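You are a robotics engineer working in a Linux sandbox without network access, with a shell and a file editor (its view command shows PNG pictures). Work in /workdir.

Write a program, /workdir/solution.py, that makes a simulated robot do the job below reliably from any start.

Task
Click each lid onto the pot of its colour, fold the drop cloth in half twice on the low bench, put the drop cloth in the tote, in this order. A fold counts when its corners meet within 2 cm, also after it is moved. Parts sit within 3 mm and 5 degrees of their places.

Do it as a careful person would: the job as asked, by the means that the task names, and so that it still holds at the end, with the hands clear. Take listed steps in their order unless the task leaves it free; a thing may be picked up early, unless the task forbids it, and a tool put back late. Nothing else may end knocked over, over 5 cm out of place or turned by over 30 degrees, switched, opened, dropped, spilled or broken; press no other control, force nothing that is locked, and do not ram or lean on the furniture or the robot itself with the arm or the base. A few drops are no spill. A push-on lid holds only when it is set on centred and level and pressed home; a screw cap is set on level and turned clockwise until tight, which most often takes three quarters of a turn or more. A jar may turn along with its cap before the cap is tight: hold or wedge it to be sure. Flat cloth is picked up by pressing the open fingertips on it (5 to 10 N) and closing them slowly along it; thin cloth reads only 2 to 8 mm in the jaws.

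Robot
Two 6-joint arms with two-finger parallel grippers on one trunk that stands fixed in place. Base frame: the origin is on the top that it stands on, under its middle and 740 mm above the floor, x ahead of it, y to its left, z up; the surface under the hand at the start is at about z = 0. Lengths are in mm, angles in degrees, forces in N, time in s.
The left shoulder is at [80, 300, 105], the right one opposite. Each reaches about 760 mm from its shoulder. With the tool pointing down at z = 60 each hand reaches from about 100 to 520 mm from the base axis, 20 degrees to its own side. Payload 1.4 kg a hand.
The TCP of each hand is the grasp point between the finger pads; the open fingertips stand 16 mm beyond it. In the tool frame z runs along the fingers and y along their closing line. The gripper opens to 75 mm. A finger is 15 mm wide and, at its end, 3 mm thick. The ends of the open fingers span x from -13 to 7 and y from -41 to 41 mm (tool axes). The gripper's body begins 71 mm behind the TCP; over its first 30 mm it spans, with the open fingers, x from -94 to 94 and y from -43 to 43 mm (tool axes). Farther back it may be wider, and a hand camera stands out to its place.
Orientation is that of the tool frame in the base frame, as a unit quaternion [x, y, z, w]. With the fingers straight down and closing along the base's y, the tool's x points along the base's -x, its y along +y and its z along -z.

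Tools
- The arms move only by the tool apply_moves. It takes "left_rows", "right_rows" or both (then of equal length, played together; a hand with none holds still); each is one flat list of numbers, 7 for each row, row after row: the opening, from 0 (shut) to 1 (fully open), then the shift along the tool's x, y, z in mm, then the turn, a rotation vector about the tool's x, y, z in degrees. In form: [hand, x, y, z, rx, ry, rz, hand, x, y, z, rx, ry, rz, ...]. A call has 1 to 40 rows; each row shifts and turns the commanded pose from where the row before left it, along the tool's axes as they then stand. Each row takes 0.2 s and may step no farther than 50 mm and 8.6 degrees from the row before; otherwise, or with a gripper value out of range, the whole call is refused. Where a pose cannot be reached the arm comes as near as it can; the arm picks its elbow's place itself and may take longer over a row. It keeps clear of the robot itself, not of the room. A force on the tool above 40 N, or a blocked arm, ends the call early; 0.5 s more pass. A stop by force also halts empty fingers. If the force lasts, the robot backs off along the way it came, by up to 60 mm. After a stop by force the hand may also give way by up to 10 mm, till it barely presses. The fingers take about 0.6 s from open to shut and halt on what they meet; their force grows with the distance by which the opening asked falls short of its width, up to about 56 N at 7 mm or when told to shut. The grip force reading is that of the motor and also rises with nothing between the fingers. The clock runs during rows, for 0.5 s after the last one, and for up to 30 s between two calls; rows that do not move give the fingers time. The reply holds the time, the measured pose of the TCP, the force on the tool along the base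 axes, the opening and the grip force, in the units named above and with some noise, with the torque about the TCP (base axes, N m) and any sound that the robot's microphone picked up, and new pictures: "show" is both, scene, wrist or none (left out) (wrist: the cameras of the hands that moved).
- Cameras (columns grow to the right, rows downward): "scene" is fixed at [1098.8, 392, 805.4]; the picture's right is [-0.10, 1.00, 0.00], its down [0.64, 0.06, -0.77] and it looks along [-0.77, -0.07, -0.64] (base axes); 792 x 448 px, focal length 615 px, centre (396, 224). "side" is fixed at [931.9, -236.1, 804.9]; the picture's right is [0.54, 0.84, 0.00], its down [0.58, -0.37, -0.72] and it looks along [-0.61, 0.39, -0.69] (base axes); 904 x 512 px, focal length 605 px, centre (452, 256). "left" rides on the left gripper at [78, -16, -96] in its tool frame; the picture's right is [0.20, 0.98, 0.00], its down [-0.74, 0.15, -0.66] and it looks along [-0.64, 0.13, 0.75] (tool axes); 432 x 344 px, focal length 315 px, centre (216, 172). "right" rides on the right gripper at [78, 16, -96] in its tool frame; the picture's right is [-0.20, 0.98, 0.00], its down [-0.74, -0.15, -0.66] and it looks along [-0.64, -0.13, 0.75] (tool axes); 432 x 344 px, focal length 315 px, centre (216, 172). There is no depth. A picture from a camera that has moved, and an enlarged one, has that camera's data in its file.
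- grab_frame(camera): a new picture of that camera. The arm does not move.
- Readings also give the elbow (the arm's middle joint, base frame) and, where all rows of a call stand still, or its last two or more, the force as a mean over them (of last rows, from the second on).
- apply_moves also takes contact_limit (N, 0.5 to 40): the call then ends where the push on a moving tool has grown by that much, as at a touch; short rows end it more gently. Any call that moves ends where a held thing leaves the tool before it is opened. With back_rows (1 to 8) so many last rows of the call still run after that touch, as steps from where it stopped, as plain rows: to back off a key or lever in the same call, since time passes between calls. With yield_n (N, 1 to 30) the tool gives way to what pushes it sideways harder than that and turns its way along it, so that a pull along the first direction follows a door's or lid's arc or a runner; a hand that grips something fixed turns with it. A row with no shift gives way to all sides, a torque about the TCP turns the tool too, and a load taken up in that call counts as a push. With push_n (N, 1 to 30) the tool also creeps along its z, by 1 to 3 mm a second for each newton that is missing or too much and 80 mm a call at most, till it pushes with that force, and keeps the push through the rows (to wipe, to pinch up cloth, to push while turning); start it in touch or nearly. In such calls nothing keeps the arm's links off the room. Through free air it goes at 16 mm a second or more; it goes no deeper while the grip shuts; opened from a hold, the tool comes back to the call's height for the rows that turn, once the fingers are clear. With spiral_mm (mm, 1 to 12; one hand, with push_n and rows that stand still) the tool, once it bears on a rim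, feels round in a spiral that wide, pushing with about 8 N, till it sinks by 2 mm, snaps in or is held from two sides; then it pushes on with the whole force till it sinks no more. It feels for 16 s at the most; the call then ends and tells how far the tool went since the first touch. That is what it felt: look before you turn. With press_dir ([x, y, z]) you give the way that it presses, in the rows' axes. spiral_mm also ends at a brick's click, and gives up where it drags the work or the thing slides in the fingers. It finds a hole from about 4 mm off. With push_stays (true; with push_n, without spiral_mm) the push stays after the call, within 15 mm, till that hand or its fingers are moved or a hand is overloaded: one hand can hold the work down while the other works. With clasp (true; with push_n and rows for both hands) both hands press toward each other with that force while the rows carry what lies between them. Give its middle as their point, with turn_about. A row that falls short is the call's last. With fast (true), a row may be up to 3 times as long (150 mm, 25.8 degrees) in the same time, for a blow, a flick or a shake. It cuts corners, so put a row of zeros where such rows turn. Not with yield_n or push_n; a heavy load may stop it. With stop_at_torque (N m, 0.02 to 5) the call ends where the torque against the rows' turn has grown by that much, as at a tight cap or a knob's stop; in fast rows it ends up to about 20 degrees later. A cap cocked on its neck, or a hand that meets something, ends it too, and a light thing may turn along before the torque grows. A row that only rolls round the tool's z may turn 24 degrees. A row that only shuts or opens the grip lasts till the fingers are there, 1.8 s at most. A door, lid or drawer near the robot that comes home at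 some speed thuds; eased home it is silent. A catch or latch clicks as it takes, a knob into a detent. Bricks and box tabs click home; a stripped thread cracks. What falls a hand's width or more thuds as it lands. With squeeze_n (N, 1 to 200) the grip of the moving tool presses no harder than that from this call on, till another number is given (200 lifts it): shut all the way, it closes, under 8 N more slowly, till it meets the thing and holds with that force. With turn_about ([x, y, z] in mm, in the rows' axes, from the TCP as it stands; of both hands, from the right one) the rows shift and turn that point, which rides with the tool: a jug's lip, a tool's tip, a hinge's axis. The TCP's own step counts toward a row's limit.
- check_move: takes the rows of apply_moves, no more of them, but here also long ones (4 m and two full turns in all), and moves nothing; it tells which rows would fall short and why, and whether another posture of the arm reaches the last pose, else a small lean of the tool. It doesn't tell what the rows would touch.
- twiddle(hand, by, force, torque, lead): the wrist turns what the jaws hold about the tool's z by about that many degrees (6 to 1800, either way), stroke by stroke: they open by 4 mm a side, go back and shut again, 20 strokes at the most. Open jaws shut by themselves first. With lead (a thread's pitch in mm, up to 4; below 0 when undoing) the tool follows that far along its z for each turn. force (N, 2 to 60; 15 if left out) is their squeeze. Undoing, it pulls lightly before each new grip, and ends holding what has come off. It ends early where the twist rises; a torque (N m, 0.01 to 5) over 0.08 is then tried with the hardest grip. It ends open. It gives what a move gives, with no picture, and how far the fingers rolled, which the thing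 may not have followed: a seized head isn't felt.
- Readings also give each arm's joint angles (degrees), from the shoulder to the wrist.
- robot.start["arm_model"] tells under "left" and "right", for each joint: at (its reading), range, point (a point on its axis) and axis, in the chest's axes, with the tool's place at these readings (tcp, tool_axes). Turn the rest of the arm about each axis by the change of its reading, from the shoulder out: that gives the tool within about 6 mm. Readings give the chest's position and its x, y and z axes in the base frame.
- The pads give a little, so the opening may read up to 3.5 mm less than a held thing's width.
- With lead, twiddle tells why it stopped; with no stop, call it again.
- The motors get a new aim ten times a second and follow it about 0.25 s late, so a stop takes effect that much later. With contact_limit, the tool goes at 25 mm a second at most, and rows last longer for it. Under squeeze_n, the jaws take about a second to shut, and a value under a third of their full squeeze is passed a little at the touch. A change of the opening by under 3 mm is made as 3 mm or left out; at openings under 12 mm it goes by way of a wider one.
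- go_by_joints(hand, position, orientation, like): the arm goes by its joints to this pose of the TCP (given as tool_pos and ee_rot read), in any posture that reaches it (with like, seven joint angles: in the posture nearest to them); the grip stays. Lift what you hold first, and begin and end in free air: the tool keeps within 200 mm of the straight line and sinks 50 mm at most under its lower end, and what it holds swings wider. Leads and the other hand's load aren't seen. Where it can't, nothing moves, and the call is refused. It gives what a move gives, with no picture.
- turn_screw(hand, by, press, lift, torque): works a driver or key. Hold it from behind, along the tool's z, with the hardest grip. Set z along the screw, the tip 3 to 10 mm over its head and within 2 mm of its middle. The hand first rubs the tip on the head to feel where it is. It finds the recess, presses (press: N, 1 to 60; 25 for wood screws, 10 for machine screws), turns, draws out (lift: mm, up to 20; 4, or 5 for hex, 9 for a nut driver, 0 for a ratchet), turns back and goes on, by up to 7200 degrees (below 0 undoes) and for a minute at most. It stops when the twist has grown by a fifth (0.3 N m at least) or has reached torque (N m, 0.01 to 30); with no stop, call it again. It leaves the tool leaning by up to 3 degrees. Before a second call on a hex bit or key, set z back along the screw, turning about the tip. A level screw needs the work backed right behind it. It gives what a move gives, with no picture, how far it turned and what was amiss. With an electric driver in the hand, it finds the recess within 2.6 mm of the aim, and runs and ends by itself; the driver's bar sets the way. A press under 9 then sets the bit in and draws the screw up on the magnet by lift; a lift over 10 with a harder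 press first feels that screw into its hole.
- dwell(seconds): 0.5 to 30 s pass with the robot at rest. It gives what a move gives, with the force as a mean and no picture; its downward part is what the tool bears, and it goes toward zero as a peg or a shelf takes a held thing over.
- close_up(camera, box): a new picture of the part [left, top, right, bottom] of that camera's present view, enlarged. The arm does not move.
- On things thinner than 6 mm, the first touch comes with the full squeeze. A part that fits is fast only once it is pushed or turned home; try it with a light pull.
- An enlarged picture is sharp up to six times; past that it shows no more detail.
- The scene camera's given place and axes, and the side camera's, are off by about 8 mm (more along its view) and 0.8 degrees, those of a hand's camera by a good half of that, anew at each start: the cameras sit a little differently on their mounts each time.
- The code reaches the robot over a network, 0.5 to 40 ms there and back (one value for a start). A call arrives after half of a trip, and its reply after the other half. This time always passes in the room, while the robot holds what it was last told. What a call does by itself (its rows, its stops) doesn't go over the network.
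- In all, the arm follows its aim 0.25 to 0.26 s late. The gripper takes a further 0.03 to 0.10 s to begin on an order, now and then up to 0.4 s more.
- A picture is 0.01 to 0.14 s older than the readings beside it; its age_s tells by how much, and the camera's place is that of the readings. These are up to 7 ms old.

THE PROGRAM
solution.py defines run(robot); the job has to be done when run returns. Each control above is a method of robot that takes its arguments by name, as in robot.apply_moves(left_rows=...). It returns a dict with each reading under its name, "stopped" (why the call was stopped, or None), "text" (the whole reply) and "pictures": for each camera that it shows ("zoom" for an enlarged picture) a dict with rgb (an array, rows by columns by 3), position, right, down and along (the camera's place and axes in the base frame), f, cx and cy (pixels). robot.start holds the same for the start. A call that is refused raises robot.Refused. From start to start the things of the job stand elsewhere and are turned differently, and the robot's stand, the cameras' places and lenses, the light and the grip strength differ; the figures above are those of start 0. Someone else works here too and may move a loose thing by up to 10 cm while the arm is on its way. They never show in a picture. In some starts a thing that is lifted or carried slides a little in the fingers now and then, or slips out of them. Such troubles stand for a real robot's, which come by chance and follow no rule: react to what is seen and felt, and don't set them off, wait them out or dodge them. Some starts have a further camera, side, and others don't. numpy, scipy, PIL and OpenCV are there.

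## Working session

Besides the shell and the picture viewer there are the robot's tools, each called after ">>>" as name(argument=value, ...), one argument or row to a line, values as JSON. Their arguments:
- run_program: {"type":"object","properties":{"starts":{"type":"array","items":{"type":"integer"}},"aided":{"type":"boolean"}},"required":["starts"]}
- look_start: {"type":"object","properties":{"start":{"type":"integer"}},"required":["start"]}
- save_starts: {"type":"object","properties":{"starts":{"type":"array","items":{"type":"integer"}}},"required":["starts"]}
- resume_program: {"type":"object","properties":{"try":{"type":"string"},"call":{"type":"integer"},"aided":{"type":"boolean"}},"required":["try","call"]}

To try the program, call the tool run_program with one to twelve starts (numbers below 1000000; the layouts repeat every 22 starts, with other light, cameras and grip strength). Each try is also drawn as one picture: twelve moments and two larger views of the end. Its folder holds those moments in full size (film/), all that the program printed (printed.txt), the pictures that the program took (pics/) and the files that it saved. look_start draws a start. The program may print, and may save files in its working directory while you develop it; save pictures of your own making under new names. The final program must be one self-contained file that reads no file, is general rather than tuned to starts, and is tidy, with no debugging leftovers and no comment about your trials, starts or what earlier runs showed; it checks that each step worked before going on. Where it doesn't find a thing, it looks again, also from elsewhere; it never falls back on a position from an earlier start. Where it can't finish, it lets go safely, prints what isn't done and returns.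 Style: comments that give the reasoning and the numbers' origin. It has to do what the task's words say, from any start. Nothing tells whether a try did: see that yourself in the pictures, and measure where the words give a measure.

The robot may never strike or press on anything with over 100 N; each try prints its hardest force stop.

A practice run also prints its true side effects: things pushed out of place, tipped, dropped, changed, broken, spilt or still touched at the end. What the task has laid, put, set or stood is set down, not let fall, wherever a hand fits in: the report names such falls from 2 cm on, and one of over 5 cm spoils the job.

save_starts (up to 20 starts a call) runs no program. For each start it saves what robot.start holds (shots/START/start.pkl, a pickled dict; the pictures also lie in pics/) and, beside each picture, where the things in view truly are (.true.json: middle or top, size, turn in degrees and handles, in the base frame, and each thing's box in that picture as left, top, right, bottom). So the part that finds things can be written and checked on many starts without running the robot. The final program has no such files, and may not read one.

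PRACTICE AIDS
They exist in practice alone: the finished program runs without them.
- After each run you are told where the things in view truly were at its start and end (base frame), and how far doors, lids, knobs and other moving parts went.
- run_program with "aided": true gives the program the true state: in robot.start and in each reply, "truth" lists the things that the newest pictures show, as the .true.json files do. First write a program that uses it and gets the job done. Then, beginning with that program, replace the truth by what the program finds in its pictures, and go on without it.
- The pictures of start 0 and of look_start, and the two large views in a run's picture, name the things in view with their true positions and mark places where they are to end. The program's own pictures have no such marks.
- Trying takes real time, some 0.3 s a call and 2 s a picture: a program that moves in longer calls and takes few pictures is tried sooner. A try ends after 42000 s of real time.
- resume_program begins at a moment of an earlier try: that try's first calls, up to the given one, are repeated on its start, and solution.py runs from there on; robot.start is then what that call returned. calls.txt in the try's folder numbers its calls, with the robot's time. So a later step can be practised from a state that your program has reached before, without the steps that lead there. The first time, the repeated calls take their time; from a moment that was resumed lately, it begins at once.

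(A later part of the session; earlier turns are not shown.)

View /workdir/view/m0.png

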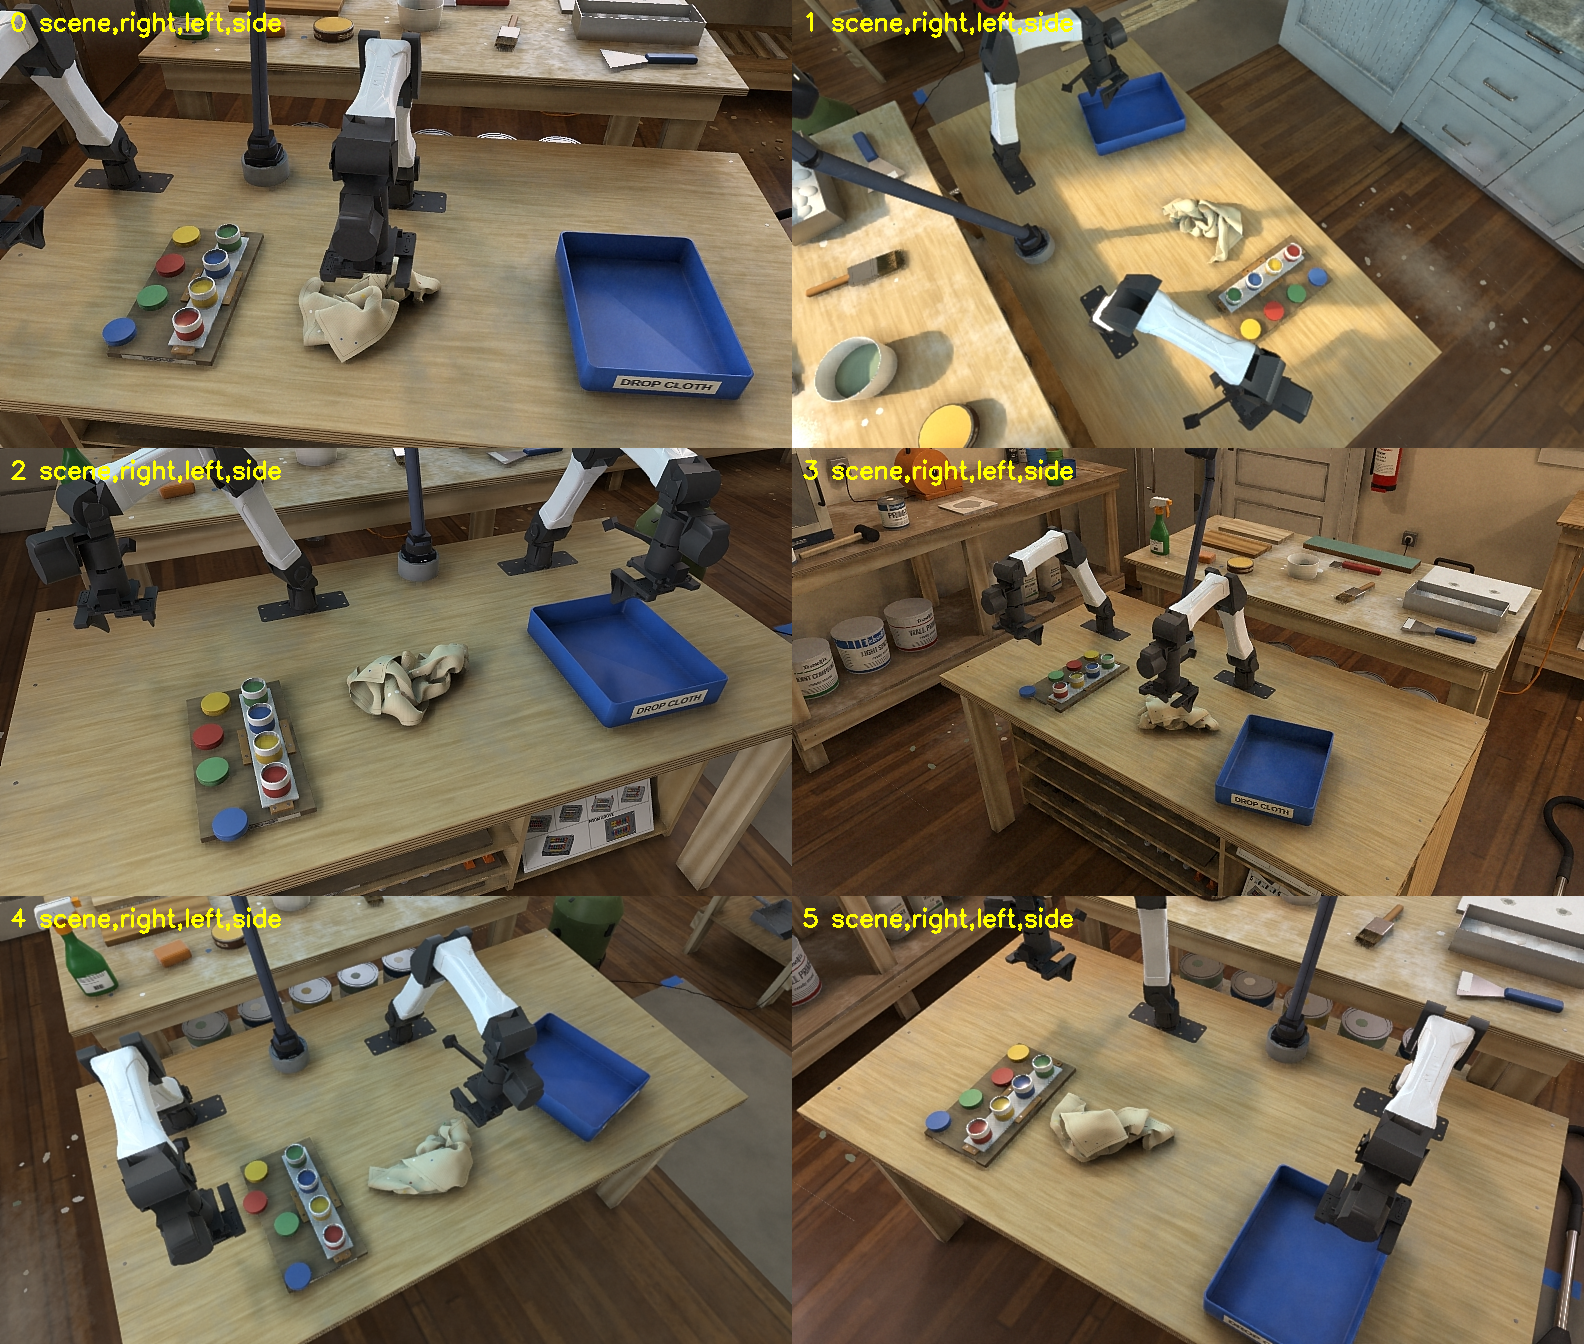

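View /workdir/view/m6.png

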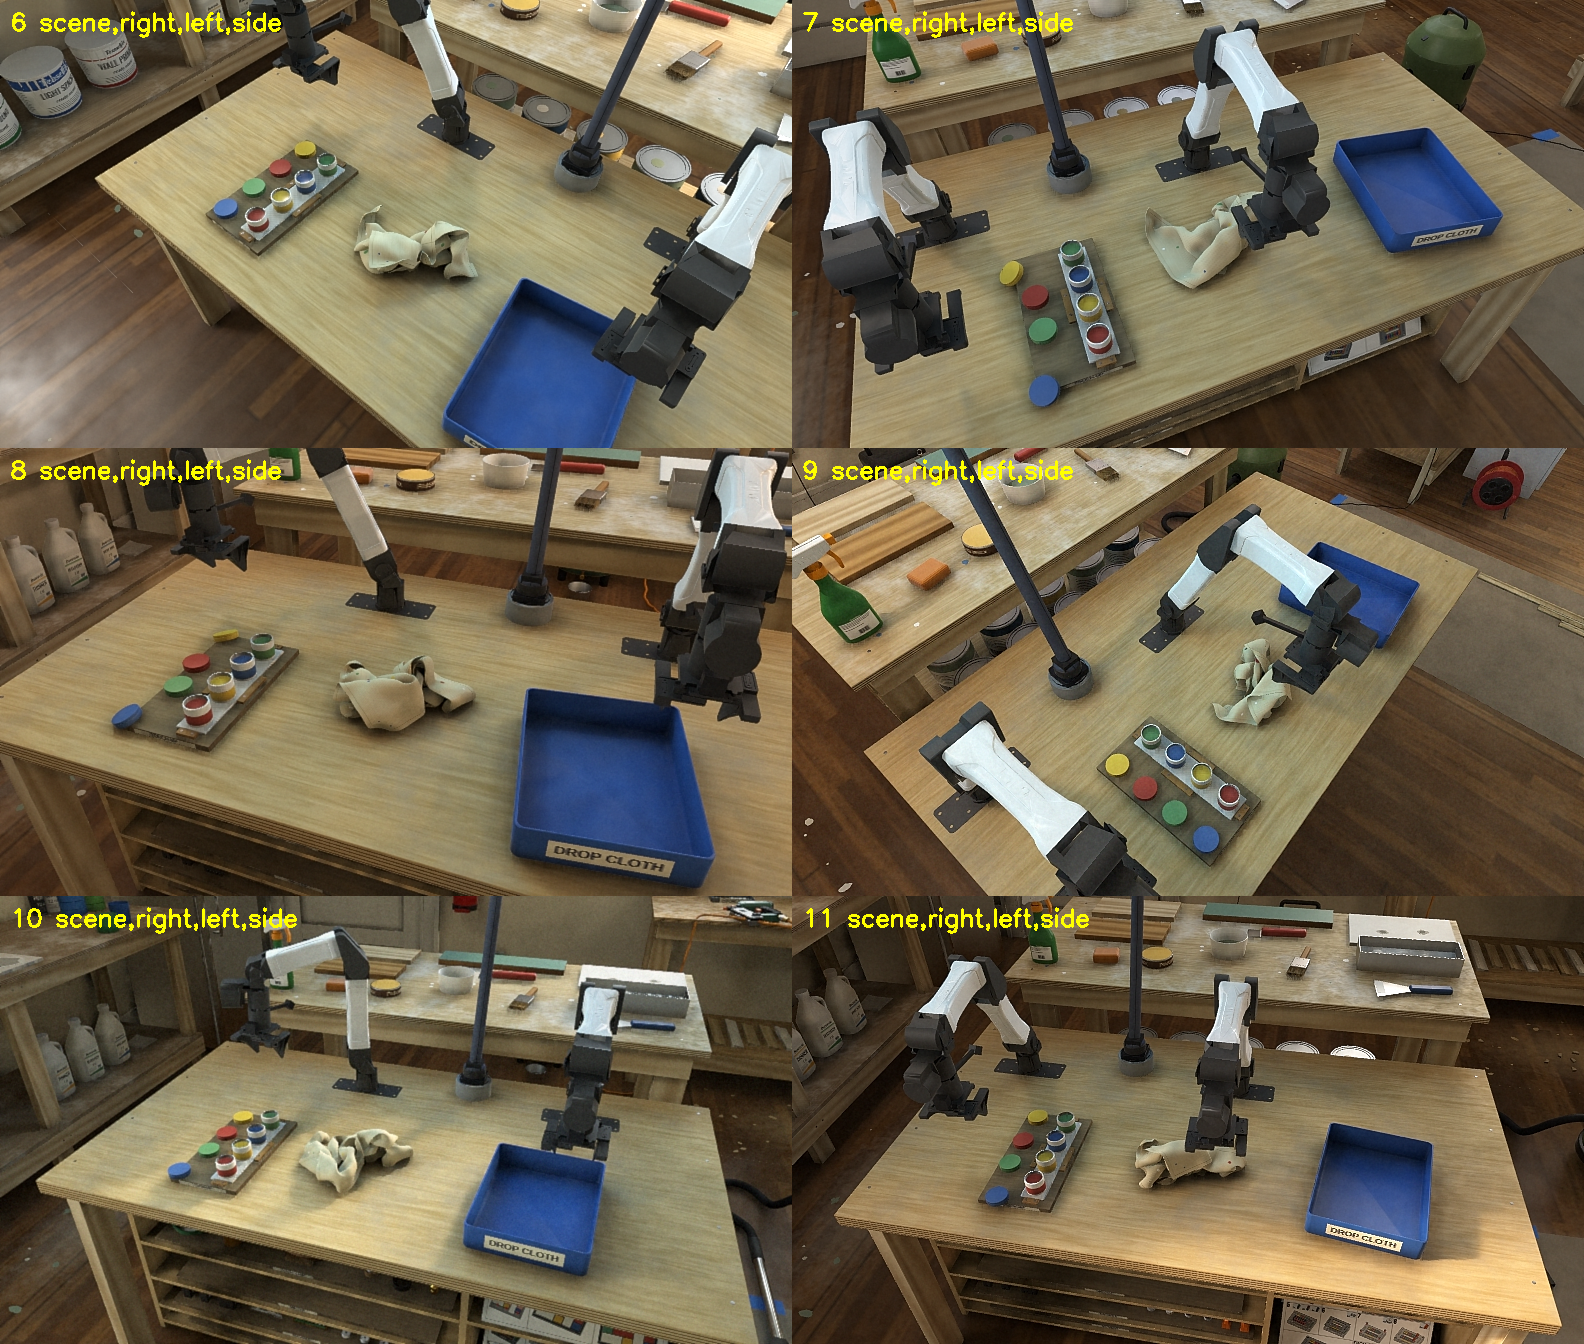

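View /workdir/view/m12.png

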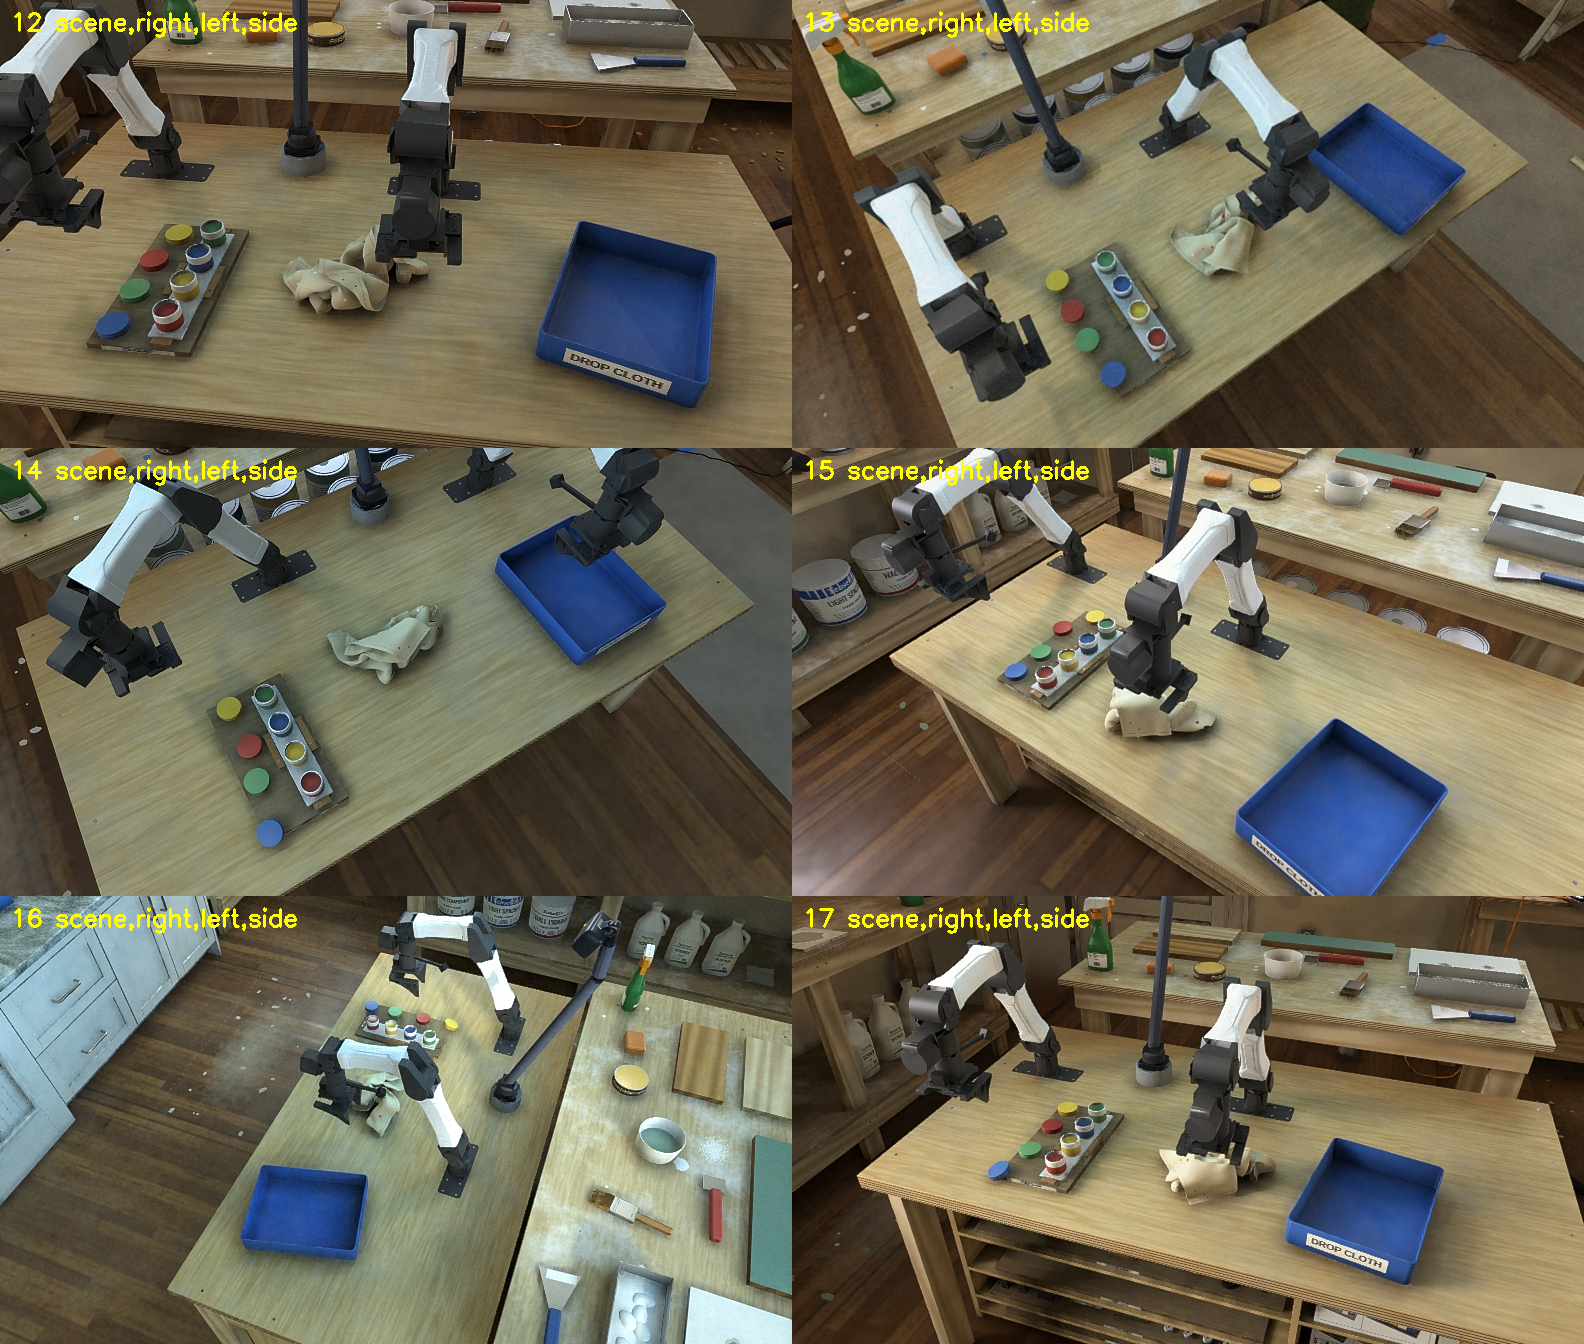

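View /workdir/view/m18.png

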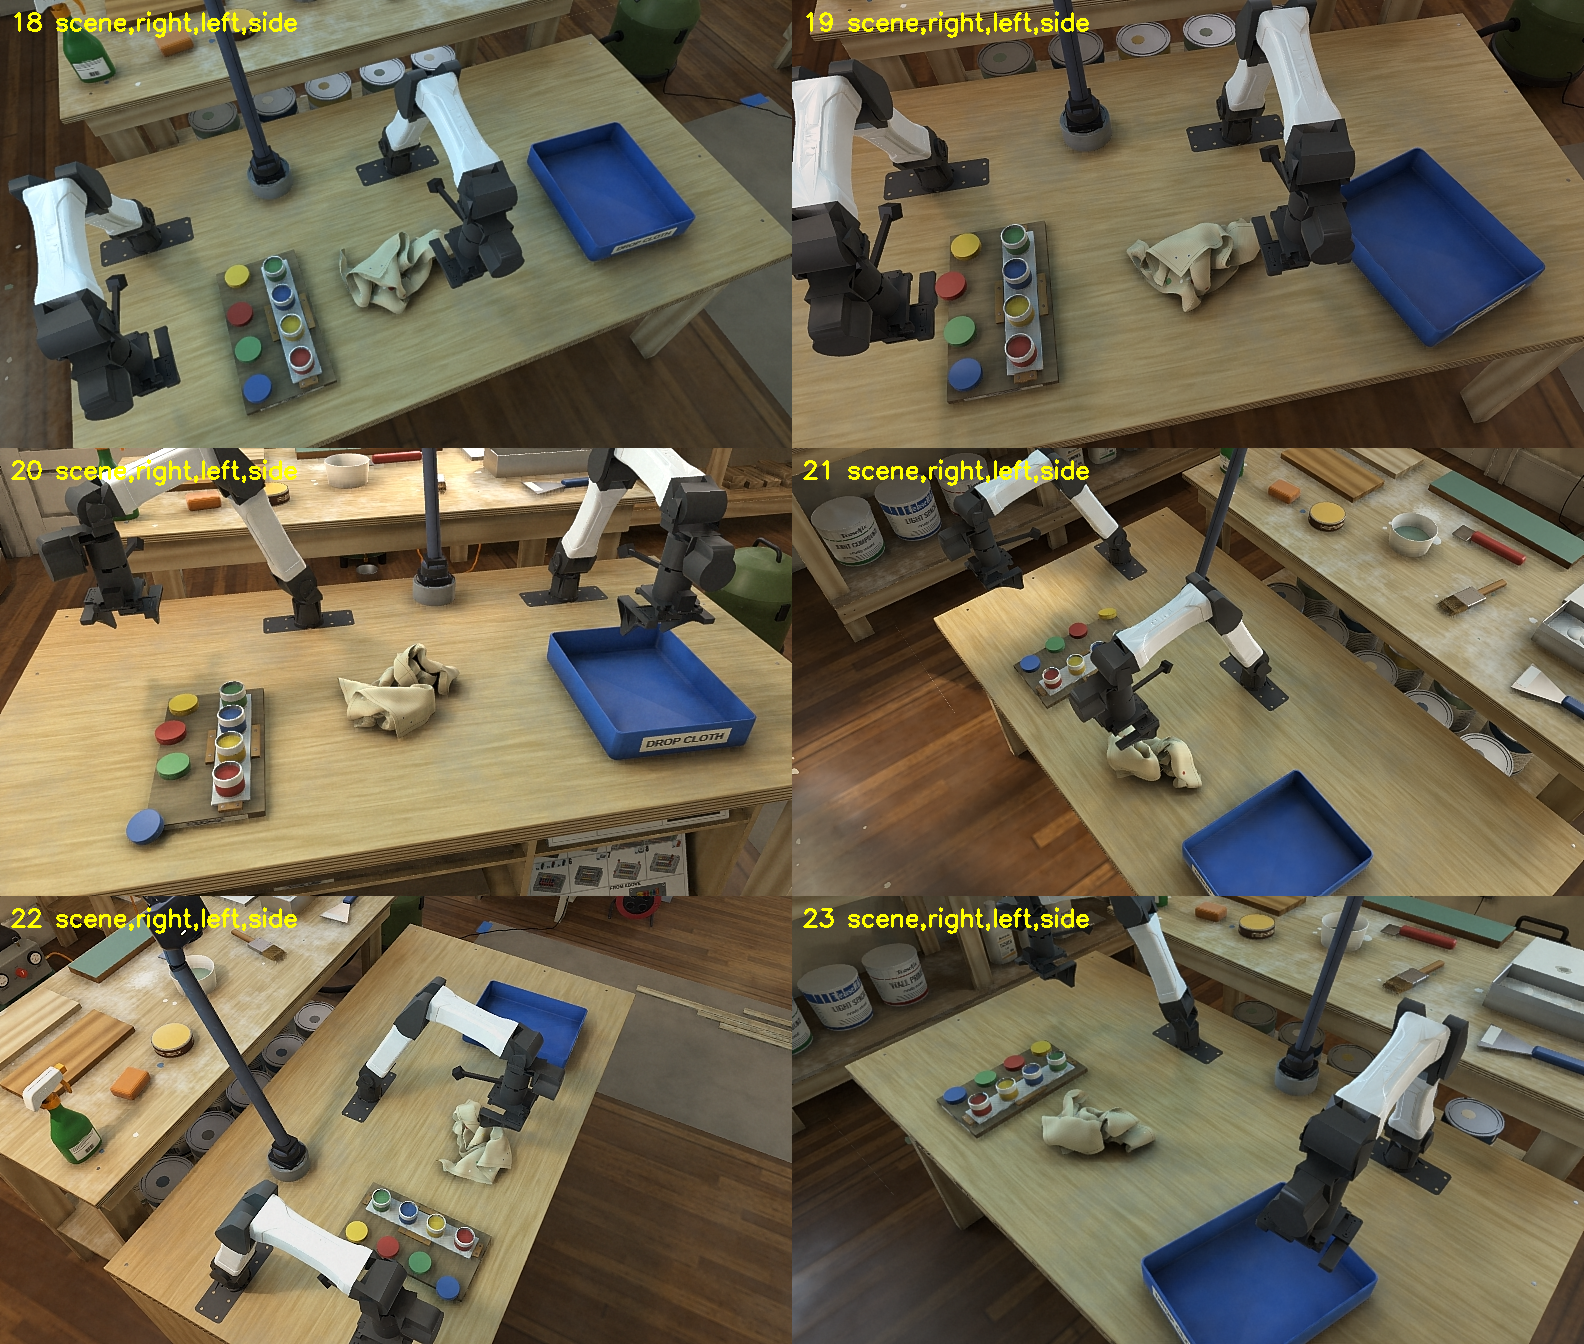

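```bash
cd /workdir; cat > truth.py <<'E'
import json,glob
def things(s):
    out=[]
    for c in ('scene','side','left','right'):
        try: d=json.load(open(f'/workdir/shots/{s}/pics/000_{c}.true.json'))
        except FileNotFoundError: continue
        for t in d['things']:
            k={a:b for a,b in t.items() if a!='box'}
            if k not in out: out.append(k)
    return out
E
python3 -c "
from truth import *
for s in range(23):
    print('==',s)
    T=things(s)
    print('   lids',[(t['centre'],t['size'][0],t['tilt']) for t in T if t['name']=='pot lid'])
    for t in T:
        if t['name']!='pot lid': print('  ',' '.join(str(v).replace('.0','').replace(' ','') for k,v in t.items() if k not in('corners','tilt')))
"
```

```text
== 0
   lids [([405.0, -89.0, 19.0], 50.0, 0), ([483.0, -112.0, 19.0], 50.0, 0), ([245.0, -89.0, 19.0], 50.0, 0), ([325.0, -89.0, 19.0], 50.0, 0)]
   dropcloth [383,276,29] 94 [[292,377,1],[366,292,1],[316,182,6],[492,251,2]] 0.16
   lowbench [200,330,0] [1480,800] 90
   tote [348,734,4] [228,298] 92
   paintpotboard [365,-35,9] [170,310,18] 90 [0,18]
   paintpotstrip [365,1,33] [56,266,42] 90 [12,54]
== 1
   lids [([505.0, -539.0, 19.0], 50.0, 0), ([585.0, -539.0, 19.0], 50.0, 0), ([345.0, -539.0, 19.0], 50.0, 0), ([425.0, -539.0, 19.0], 50.0, 0)]
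   dropcloth [443,-222,27] 74 [[358,-126,1],[416,-224,1],[367,-324,6],[522,-225,1]] 0.15
   lowbench [300,-120,0] [1480,800] 90
   tote [486,257,4] [228,298] 76
   tote [486,257,30] [240,310,60] 76 [0,60]
   paintpotboard [465,-485,9] [170,310,18] 90 [0,18]
   paintpotstrip [465,-449,33] [56,266,42] 90 [12,54]
== 2
   lids [([505.0, -539.0, 19.0], 50.0, 0), ([614.0, -525.0, 19.0], 50.0, 0), ([347.0, -519.0, 19.0], 50.0, 0), ([425.0, -539.0, 19.0], 50.0, 0)]
   dropcloth [401,-169,26] 75 [[345,-44,2],[397,-141,1],[317,-244,9],[424,-229,49]] 0.16
   lowbench [300,-120,0] [1480,800] 90
   tote [467,241,4] [228,298] 88
   tote [467,241,30] [240,310,60] 88 [0,60]
   paintpotboard [465,-485,9] [170,310,18] 90 [0,18]
   paintpotstrip [465,-449,33] [56,266,42] 90 [12,54]
   smallspraybottle [-240,-700,272] [99,52,225] -90 [160,385]
== 3
   lids [([405.0, -189.0, 19.0], 50.0, 0), ([518.0, -195.0, 19.0], 50.0, 0), ([245.0, -189.0, 19.0], 50.0, 0), ([325.0, -189.0, 19.0], 50.0, 0)]
   dropcloth [356,240,28] 90 [[283,351,3],[321,251,1],[266,138,6],[431,228,33]] 0.15
   lowbench [200,230,0] [1480,800] 90
   tote [373,594,4] [228,298] 106
   paintpotboard [365,-135,9] [170,310,18] 90 [0,18]
   paintpotstrip [365,-99,33] [56,266,42] 90 [12,54]
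   tote [373,594,30] [240,310,60] 106 [0,60]
== 4
   lids [([443.0, -173.0, 19.0], 50.0, 0), ([553.0, -191.0, 19.0], 50.0, 0), ([295.0, -189.0, 19.0], 50.0, 0), ([365.0, -215.0, 19.0], 50.0, 0)]
   dropcloth [460,177,26] 83 [[374,268,1],[449,180,1],[391,42,1],[525,179,1]] 0.17
   lowbench [250,230,0] [1480,800] 90
   tote [398,597,4] [228,298] 105
   paintpotboard [415,-135,9] [170,310,18] 90 [0,18]
   paintpotstrip [415,-99,33] [56,266,42] 90 [12,54]
   tote [398,597,30] [240,310,60] 105 [0,60]
== 5
   lids [([505.0, -539.0, 19.0], 50.0, 0), ([586.0, -557.0, 19.0], 50.0, 0), ([345.0, -539.0, 19.0], 50.0, 0), ([421.0, -521.0, 19.0], 50.0, 0)]
   dropcloth [438,-233,30] 96 [[352,-122,1],[426,-219,1],[387,-317,6],[508,-224,25]] 0.15
   lowbench [300,-120,0] [1480,800] 90
   tote [507,243,4] [228,298] 88
   tote [507,243,30] [240,310,60] 88 [0,60]
   paintpotboard [465,-485,9] [170,310,18] 90 [0,18]
   paintpotstrip [465,-449,33] [56,266,42] 90 [12,54]
== 6
   lids [([505.0, -539.0, 19.0], 50.0, 0), ([585.0, -539.0, 19.0], 50.0, 0), ([345.0, -539.0, 19.0], 50.0, 0), ([425.0, -539.0, 19.0], 50.0, 0)]
   dropcloth [420,-156,30] 83 [[355,-50,1],[401,-169,1],[360,-283,15],[526,-175,61]] 0.15
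   lowbench [300,-120,0] [1480,800] 90
   tote [498,195,4] [228,298] 97
   tote [498,195,30] [240,310,60] 97 [0,60]
   paintpotboard [465,-485,9] [170,310,18] 90 [0,18]
   paintpotstrip [465,-449,33] [56,266,42] 90 [12,54]
== 7
   lids [([405.0, -139.0, 19.0], 50.0, 0), ([519.0, -159.0, 15.0], 50.0, 20), ([248.0, -174.0, 17.0], 50.0, 28), ([325.0, -139.0, 19.0], 50.0, 0)]
   dropcloth [302,259,26] 80 [[233,386,1],[267,266,1],[195,134,38],[399,224,1]] 0.21
   lowbench [200,280,0] [1480,800] 90
   tote [346,700,4] [228,298] 80
   paintpotboard [365,-85,9] [170,310,18] 90 [0,18]
   paintpotstrip [365,-49,33] [56,266,42] 90 [12,54]
   tote [346,700,30] [240,310,60] 80 [0,60]
== 8
   lids [([505.0, -539.0, 19.0], 50.0, 0), ([602.0, -572.0, 15.0], 50.0, 22), ([319.0, -562.0, 15.0], 50.0, 21), ([430.0, -554.0, 19.0], 50.0, 0)]
   dropcloth [401,-165,30] 84 [[333,-51,1],[374,-166,1],[329,-241,1],[474,-176,1]] 0.15
   lowbench [300,-120,0] [1480,800] 90
   tote [492,191,4] [228,298] 97
   tote [492,191,30] [240,310,60] 97 [0,60]
   paintpotboard [465,-485,9] [170,310,18] 90 [0,18]
   paintpotstrip [465,-449,33] [56,266,42] 90 [12,54]
== 9
   lids [([405.0, -89.0, 19.0], 50.0, 0), ([485.0, -89.0, 19.0], 50.0, 0), ([245.0, -89.0, 19.0], 50.0, 0), ([325.0, -89.0, 19.0], 50.0, 0)]
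   dropcloth [347,281,31] 86 [[258,375,1],[332,285,1],[293,169,6],[442,280,37]] 0.15
   lowbench [200,330,0] [1480,800] 90
   tote [365,694,4] [228,298] 95
   paintpotboard [365,-35,9] [170,310,18] 90 [0,18]
   paintpotstrip [365,1,33] [56,266,42] 90 [12,54]
   tote [365,694,30] [240,310,60] 95 [0,60]
== 10
   lids [([505.0, -539.0, 19.0], 50.0, 0), ([598.0, -558.0, 19.0], 50.0, 0), ([345.0, -539.0, 19.0], 50.0, 0), ([425.0, -539.0, 19.0], 50.0, 0)]
   dropcloth [420,-204,27] 81 [[354,-80,1],[416,-183,1],[342,-304,12],[529,-221,1]] 0.18
   lowbench [300,-120,0] [1480,800] 90
   tote [480,238,4] [228,298] 87
   tote [480,238,30] [240,310,60] 87 [0,60]
   paintpotboard [465,-485,9] [170,310,18] 90 [0,18]
   paintpotstrip [465,-449,33] [56,266,42] 90 [12,54]
   inlayleaflet [384,355,-232] [420,193,265] 90 [-365,-100]
   waxpad [-280,-520,175] 190
   smallspraybottle [-240,-700,272] [99,52,225] -90 [160,385]
== 11
   lids [([455.0, -189.0, 19.0], 50.0, 0), ([559.0, -176.0, 19.0], 50.0, 0), ([285.0, -186.0, 19.0], 50.0, 0), ([375.0, -189.0, 19.0], 50.0, 0)]
   dropcloth [388,212,31] 93 [[333,333,1],[369,225,1],[303,134,1],[454,202,34]] 0.14
   lowbench [250,230,0] [1480,800] 90
   tote [390,640,4] [228,298] 82
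   paintpotboard [415,-135,9] [170,310,18] 90 [0,18]
   paintpotstrip [415,-99,33] [56,266,42] 90 [12,54]
   tote [390,640,30] [240,310,60] 82 [0,60]
== 12
   lids [([455.0, -189.0, 19.0], 50.0, 0), ([535.0, -189.0, 19.0], 50.0, 0), ([299.0, -173.0, 19.0], 50.0, 0), ([375.0, -189.0, 19.0], 50.0, 0)]
   dropcloth [375,181,33] 100 [[307,289,1],[373,190,1],[319,65,5],[405,191,61]] 0.16
   tote [399,645,4] [228,298] 72
   paintpotboard [415,-135,9] [170,310,18] 90 [0,18]
   paintpotstrip [415,-99,33] [56,266,42] 90 [12,54]
   tote [399,645,30] [240,310,60] 72 [0,60]
   globebulb [365,185,-320] [45,45,76] 90 [-358,-282]
== 13
   lids [([435.0, -168.0, 19.0], 50.0, 0), ([526.0, -158.0, 19.0], 50.0, 0), ([280.0, -159.0, 19.0], 50.0, 1), ([361.0, -164.0, 19.0], 50.0, 0)]
   dropcloth [388,228,28] 89 [[331,364,1],[370,240,1],[302,141,24],[496,209,1]] 0.16
   lowbench [250,280,0] [1480,800] 90
   tote [460,671,4] [228,298] 97
   paintpotboard [415,-85,9] [170,310,18] 90 [0,18]
   paintpotstrip [415,-49,33] [56,266,42] 90 [12,54]
   tote [460,671,30] [240,310,60] 97 [0,60]
== 14
   lids [([505.0, -539.0, 19.0], 50.0, 0), ([606.0, -557.0, 17.0], 50.0, 20), ([336.0, -526.0, 19.0], 50.0, 0), ([433.0, -523.0, 19.0], 50.0, 0)]
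   dropcloth [376,-151,23] 70 [[318,-49,7],[354,-150,1],[272,-235,1],[443,-167,43]] 0.15
   lowbench [300,-120,0] [1480,800] 90
   tote [470,280,4] [228,298] 91
   tote [470,280,30] [240,310,60] 91 [0,60]
   paintpotboard [465,-485,9] [170,310,18] 90 [0,18]
   paintpotstrip [465,-449,33] [56,266,42] 90 [12,54]
== 15
   lids [([405.0, -89.0, 19.0], 50.0, 0), ([485.0, -89.0, 19.0], 50.0, 0), ([227.0, -71.0, 19.0], 50.0, 0), ([307.0, -112.0, 19.0], 50.0, 0)]
   dropcloth [413,250,28] 83 [[326,339,1],[392,256,1],[340,167,1],[493,242,14]] 0.15
   lowbench [200,330,0] [1480,800] 90
   tote [416,680,4] [228,298] 79
   paintpotboard [365,-35,9] [170,310,18] 90 [0,18]
   paintpotstrip [365,1,33] [56,266,42] 90 [12,54]
   tote [416,680,30] [240,310,60] 79 [0,60]
== 16
   lids [([473.0, -245.0, 19.0], 50.0, 0), ([564.0, -244.0, 19.0], 50.0, 0), ([266.0, -260.0, 15.0], 50.0, 22), ([367.0, -249.0, 19.0], 50.0, 0)]
   dropcloth [376,156,28] 97 [[317,274,1],[364,186,1],[295,29,1],[497,91,18]] 0.18
   lowbench [250,180,0] [1480,800] 90
   tote [407,605,4] [228,298] 104
   paintpotboard [415,-185,9] [170,310,18] 90 [0,18]
   paintpotstrip [415,-149,33] [56,266,42] 90 [12,54]
   tote [407,605,30] [240,310,60] 104 [0,60]
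== 17
   lids [([428.0, -139.0, 19.0], 50.0, 0), ([510.0, -170.0, 14.0], 50.0, 20), ([245.0, -139.0, 19.0], 50.0, 0), ([325.0, -139.0, 19.0], 50.0, 0)]
   dropcloth [365,275,27] 76 [[297,402,3],[343,276,1],[294,160,2],[469,260,1]] 0.16
   lowbench [200,280,0] [1480,800] 90
   tote [380,607,4] [228,298] 80
   paintpotboard [365,-85,9] [170,310,18] 90 [0,18]
   paintpotstrip [365,-49,33] [56,266,42] 90 [12,54]
   tote [380,607,30] [240,310,60] 80 [0,60]
== 18
   lids [([405.0, -139.0, 19.0], 50.0, 0), ([485.0, -139.0, 19.0], 50.0, 0), ([237.0, -127.0, 19.0], 50.0, 0), ([325.0, -139.0, 19.0], 50.0, 0)]
   dropcloth [343,194,27] 75 [[284,318,1],[334,214,1],[248,104,9],[379,140,71]] 0.17
   lowbench [200,280,0] [1480,800] 90
   tote [326,707,4] [228,298] 87
   paintpotboard [365,-85,9] [170,310,18] 90 [0,18]
   paintpotstrip [365,-49,33] [56,266,42] 90 [12,54]
   tote [326,707,30] [240,310,60] 87 [0,60]
== 19
   lids [([409.0, -248.0, 19.0], 50.0, 0), ([485.0, -239.0, 19.0], 50.0, 0), ([245.0, -239.0, 19.0], 50.0, 0), ([320.0, -264.0, 19.0], 50.0, 0)]
   dropcloth [352,167,27] 85 [[292,277,1],[335,172,1],[292,75,1],[402,119,53]] 0.15
   lowbench [200,180,0] [1480,800] 90
   tote [400,551,4] [228,298] 109
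   paintpotboard [365,-185,9] [170,310,18] 90 [0,18]
   paintpotstrip [365,-149,33] [56,266,42] 90 [12,54]
   tote [400,551,30] [240,310,60] 109 [0,60]
== 20
   lids [([505.0, -539.0, 19.0], 50.0, 0), ([620.0, -567.0, 14.0], 50.0, 18), ([345.0, -539.0, 19.0], 50.0, 0), ([420.0, -553.0, 19.0], 50.0, 0)]
   dropcloth [386,-160,27] 86 [[322,-55,3],[375,-134,1],[307,-241,1],[491,-177,2]] 0.15
   tote [460,272,4] [228,298] 88
   tote [460,272,30] [240,310,60] 88 [0,60]
   paintpotboard [465,-485,9] [170,310,18] 90 [0,18]
   paintpotstrip [465,-449,33] [56,266,42] 90 [12,54]
   inlayleaflet [384,355,-232] [420,193,265] 90 [-365,-100]
== 21
   lids [([401.0, -106.0, 19.0], 50.0, 0), ([485.0, -89.0, 19.0], 50.0, 0), ([227.0, -117.0, 16.0], 50.0, 23), ([326.0, -111.0, 19.0], 50.0, 0)]
   dropcloth [410,323,29] 85 [[339,427,1],[394,326,1],[334,236,14],[493,317,1]] 0.14
   lowbench [200,330,0] [1480,800] 90
   tote [347,678,4] [228,298] 86
   paintpotboard [365,-35,9] [170,310,18] 90 [0,18]
   paintpotstrip [365,1,33] [56,266,42] 90 [12,54]
   tote [347,678,30] [240,310,60] 86 [0,60]
== 22
   lids [([405.0, -89.0, 19.0], 50.0, 0), ([483.0, -112.0, 19.0], 50.0, 0), ([245.0, -89.0, 19.0], 50.0, 0), ([325.0, -89.0, 19.0], 50.0, 0)]
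   dropcloth [383,276,29] 94 [[292,377,1],[366,292,1],[316,182,6],[492,251,2]] 0.16
   lowbench [200,330,0] [1480,800] 90
   tote [348,734,4] [228,298] 92
   paintpotboard [365,-35,9] [170,310,18] 90 [0,18]
   paintpotstrip [365,1,33] [56,266,42] 90 [12,54]
```

```bash
cd /workdir; which gcc g++ cc clang rustc; pip list 2>/dev/null; cat > solution.py <<'E'
import numpy as np, time, os, sys
def run(robot):
    print(os.getcwd(), sys.version, os.listdir('.'))
    print([m for m in dir(robot) if not m.startswith('_')])
    print(robot.start.get('truth'))
    t=time.time()
    r=robot.close_up(camera='side',box=[270,270,470,470]); print(r['text'], time.time()-t)
    print({k:(v.shape if k=='rgb' else v) for k,v in r['pictures']['zoom'].items()}); t=time.time()
    r=robot.close_up(camera='scene',box=[140,280,240,360]); print(r['text'], time.time()-t); t=time.time()
    print({k:(v.shape if k=='rgb' else v) for k,v in r['pictures']['zoom'].items()}); t=time.time()
    r=robot.apply_moves(left_rows=[1,0,0,-30,0,0,0]*4+[1,10,40,0,0,0,0]*5); print(r['text'], time.time()-t); t=time.time()
    print(r.keys())
    r=robot.close_up(camera='scene',box=[290,230,450,370]); print(r['text'], time.time()-t); t=time.time()
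    r=robot.close_up(camera='side',box=[440,220,600,360]); print(r['text'], time.time()-t); t=time.time()
    r=robot.grab_frame(camera='left'); print(r['text'], time.time()-t); t=time.time()
    r=robot.close_up(camera='left',box=[0,0,432,344]); print(r['text'], time.time()-t); t=time.time()
    print({k:(v.shape if k=='rgb' else v) for k,v in r['pictures']['zoom'].items()}); t=time.time()
    r=robot.dwell(seconds=5); print(r['text'], time.time()-t); t=time.time()
    r=robot.check_move(left_rows=[1,-300,0,0,0,0,0]); print(r, time.time()-t); t=time.time()
    r=robot.check_move(left_rows=[1,0,0,0,0,0,0]); print(r, time.time()-t); t=time.time()
E
```

```text
which: no gcc in (/usr/local/sbin:/usr/local/bin:/usr/sbin:/usr/bin:/sbin:/bin)
which: no g++ in (/usr/local/sbin:/usr/local/bin:/usr/sbin:/usr/bin:/sbin:/bin)
which: no cc in (/usr/local/sbin:/usr/local/bin:/usr/sbin:/usr/bin:/sbin:/bin)
which: no clang in (/usr/local/sbin:/usr/local/bin:/usr/sbin:/usr/bin:/sbin:/bin)
which: no rustc in (/usr/local/sbin:/usr/local/bin:/usr/sbin:/usr/bin:/sbin:/bin)
```

>>> run_program(
  starts=[0],
  aided=true,
)

```text
start 0: the program ran to its end; ended at 7 s after 10 calls; force stops 0; side effects: none; picture: runs/003_start0/film.png
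truly, at the start (base frame, mm): pot lid middle [405.0, -89.0, 19.0], turned 90.0 degrees; pot lid middle [483.0, -112.0, 19.0], turned 87.0 degrees; pot lid middle [245.0, -89.0, 19.0], turned 90.0 degrees; pot lid middle [325.0, -89.0, 19.0], turned 90.0 degrees; drop cloth middle [383.0, 276.0, 29.0], its own corners [[292.0, 377.0, 1.0], [366.0, 292.0, 1.0], [316.0, 182.0, 6.0], [492.0, 251.0, 2.0]], 16% lying open; low bench top [200.0, 330.0, 0.0], turned 90.0 degrees; tote top [348.0, 734.0, 4.0], turned 92.0 degrees; paint pot board middle [365.0, -35.0, 9.0], turned 90.0 degrees; paint pot strip middle [365.0, 1.0, 33.0], turned 90.0 degrees
truly, at the end (base frame, mm): pot lid middle [405.0, -89.0, 19.0], turned 90.0 degrees; pot lid middle [483.0, -112.0, 19.0], turned 87.0 degrees; pot lid middle [245.0, -89.0, 19.0], turned 90.0 degrees; pot lid middle [325.0, -89.0, 19.0], turned 90.0 degrees; drop cloth middle [383.0, 276.0, 29.0], its own corners [[292.0, 377.0, 1.0], [366.0, 292.0, 1.0], [316.0, 182.0, 6.0], [492.0, 251.0, 2.0]], 16% lying open; low bench top [200.0, 330.0, 0.0], turned 90.0 degrees; tote top [348.0, 734.0, 4.0], turned 92.0 degrees; paint pot board middle [365.0, -35.0, 9.0], turned 90.0 degrees; paint pot strip middle [365.0, 1.0, 33.0], turned 90.0 degrees
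'yaw': 87.0, 'tilt': 0, 'foot_top_z': [12.0, 25.0]}, {'name': 'pot lid', 'centre': [245.0, -89.0, 19.0], 'size': [50.0, 50.0, 13.0], 'yaw': 90.0, 'tilt': 0, 'foot_top_z': [12.0, 25.0]}, {'name': 'pot lid', 'centre': [325.0, -89.0, 19.0], 'size': [50.0, 50.0, 13.0], 'yaw': 90.0, 'tilt': 0, 'foot_top_z': [12.0, 25.0]}, {'name': 'drop cloth', 'centre': [383.0, 276.0, 29.0], 'corners': [[468.0, 184.0, 1.0], [447.0, 317.0, 32.0], [292.0, 377.0, 1.0], [316.0, 182.0, 6.0]], 'top_z': 94.0, 'own_corners': [[292.0, 377.0, 1.0], [366.0, 292.0, 1.0], [316.0, 182.0, 6.0], [492.0, 251.0, 2.0]], 'lies_open': 0.16}, {'name': 'low bench', 'top': [200.0, 330.0, 0.0], 'size': [1480.0, 800.0], 'yaw': 90.0}, {'name': 'tote', 'top': [348.0, 734.0, 4.0], 'size': [228.0, 298.0], 'yaw': 92.0}, {'name': 'paint pot board', 'centre': [365.0, -35.0, 9.0], 'size': [170.0, 310.0, 18.0], 'yaw': 90.0, 'tilt': 0, 'foot_top_z': [0.0, 18.0]}, {'name': 'paint pot strip', 'centre': [365.0, 1.0, 33.0], 'size': [56.0, 266.0, 42.0], 'yaw': 90.0, 'tilt': 0, 'foot_top_z': [12.0, 54.0]}], 'pictures': {}} 0.18601155281066895
{'stopped': None, 'text': 'every row is in reach', 'every row is in reach': '', 'truth': [{'name': 'pot lid', 'centre': [405.0, -89.0, 19.0], 'size': [50.0, 50.0, 13.0], 'yaw': 90.0, 'tilt': 0, 'foot_top_z': [12.0, 25.0]}, {'name': 'pot lid', 'centre': [483.0, -112.0, 19.0], 'size': [50.0, 50.0, 13.0], 'yaw': 87.0, 'tilt': 0, 'foot_top_z': [12.0, 25.0]}, {'name': 'pot lid', 'centre': [245.0, -89.0, 19.0], 'size': [50.0, 50.0, 13.0], 'yaw': 90.0, 'tilt': 0, 'foot_top_z': [12.0, 25.0]}, {'name': 'pot lid', 'centre': [325.0, -89.0, 19.0], 'size': [50.0, 50.0, 13.0], 'yaw': 90.0, 'tilt': 0, 'foot_top_z': [12.0, 25.0]}, {'name': 'drop cloth', 'centre': [383.0, 276.0, 29.0], 'corners': [[468.0, 184.0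, 1.0], [447.0, 317.0, 32.0], [292.0, 377.0, 1.0], [316.0, 182.0, 6.0]], 'top_z': 94.0, 'own_corners': [[292.0, 377.0, 1.0], [366.0, 292.0, 1.0], [316.0, 182.0, 6.0], [492.0, 251.0, 2.0]], 'lies_open': 0.16}, {'name': 'low bench', 'top': [200.0, 330.0, 0.0], 'size': [1480.0, 800.0], 'yaw': 90.0}, {'name': 'tote', 'top': [348.0, 734.0, 4.0], 'size': [228.0, 298.0], 'yaw': 92.0}, {'name': 'paint pot board', 'centre': [365.0, -35.0, 9.0], 'size': [170.0, 310.0, 18.0], 'yaw': 90.0, 'tilt': 0, 'foot_top_z': [0.0, 18.0]}, {'name': 'paint pot strip', 'centre': [365.0, 1.0, 33.0], 'size': [56.0, 266.0, 42.0], 'yaw': 90.0, 'tilt': 0, 'foot_top_z': [12.0, 54.0]}], 'pictures': {}} 0.04632234573364258
```

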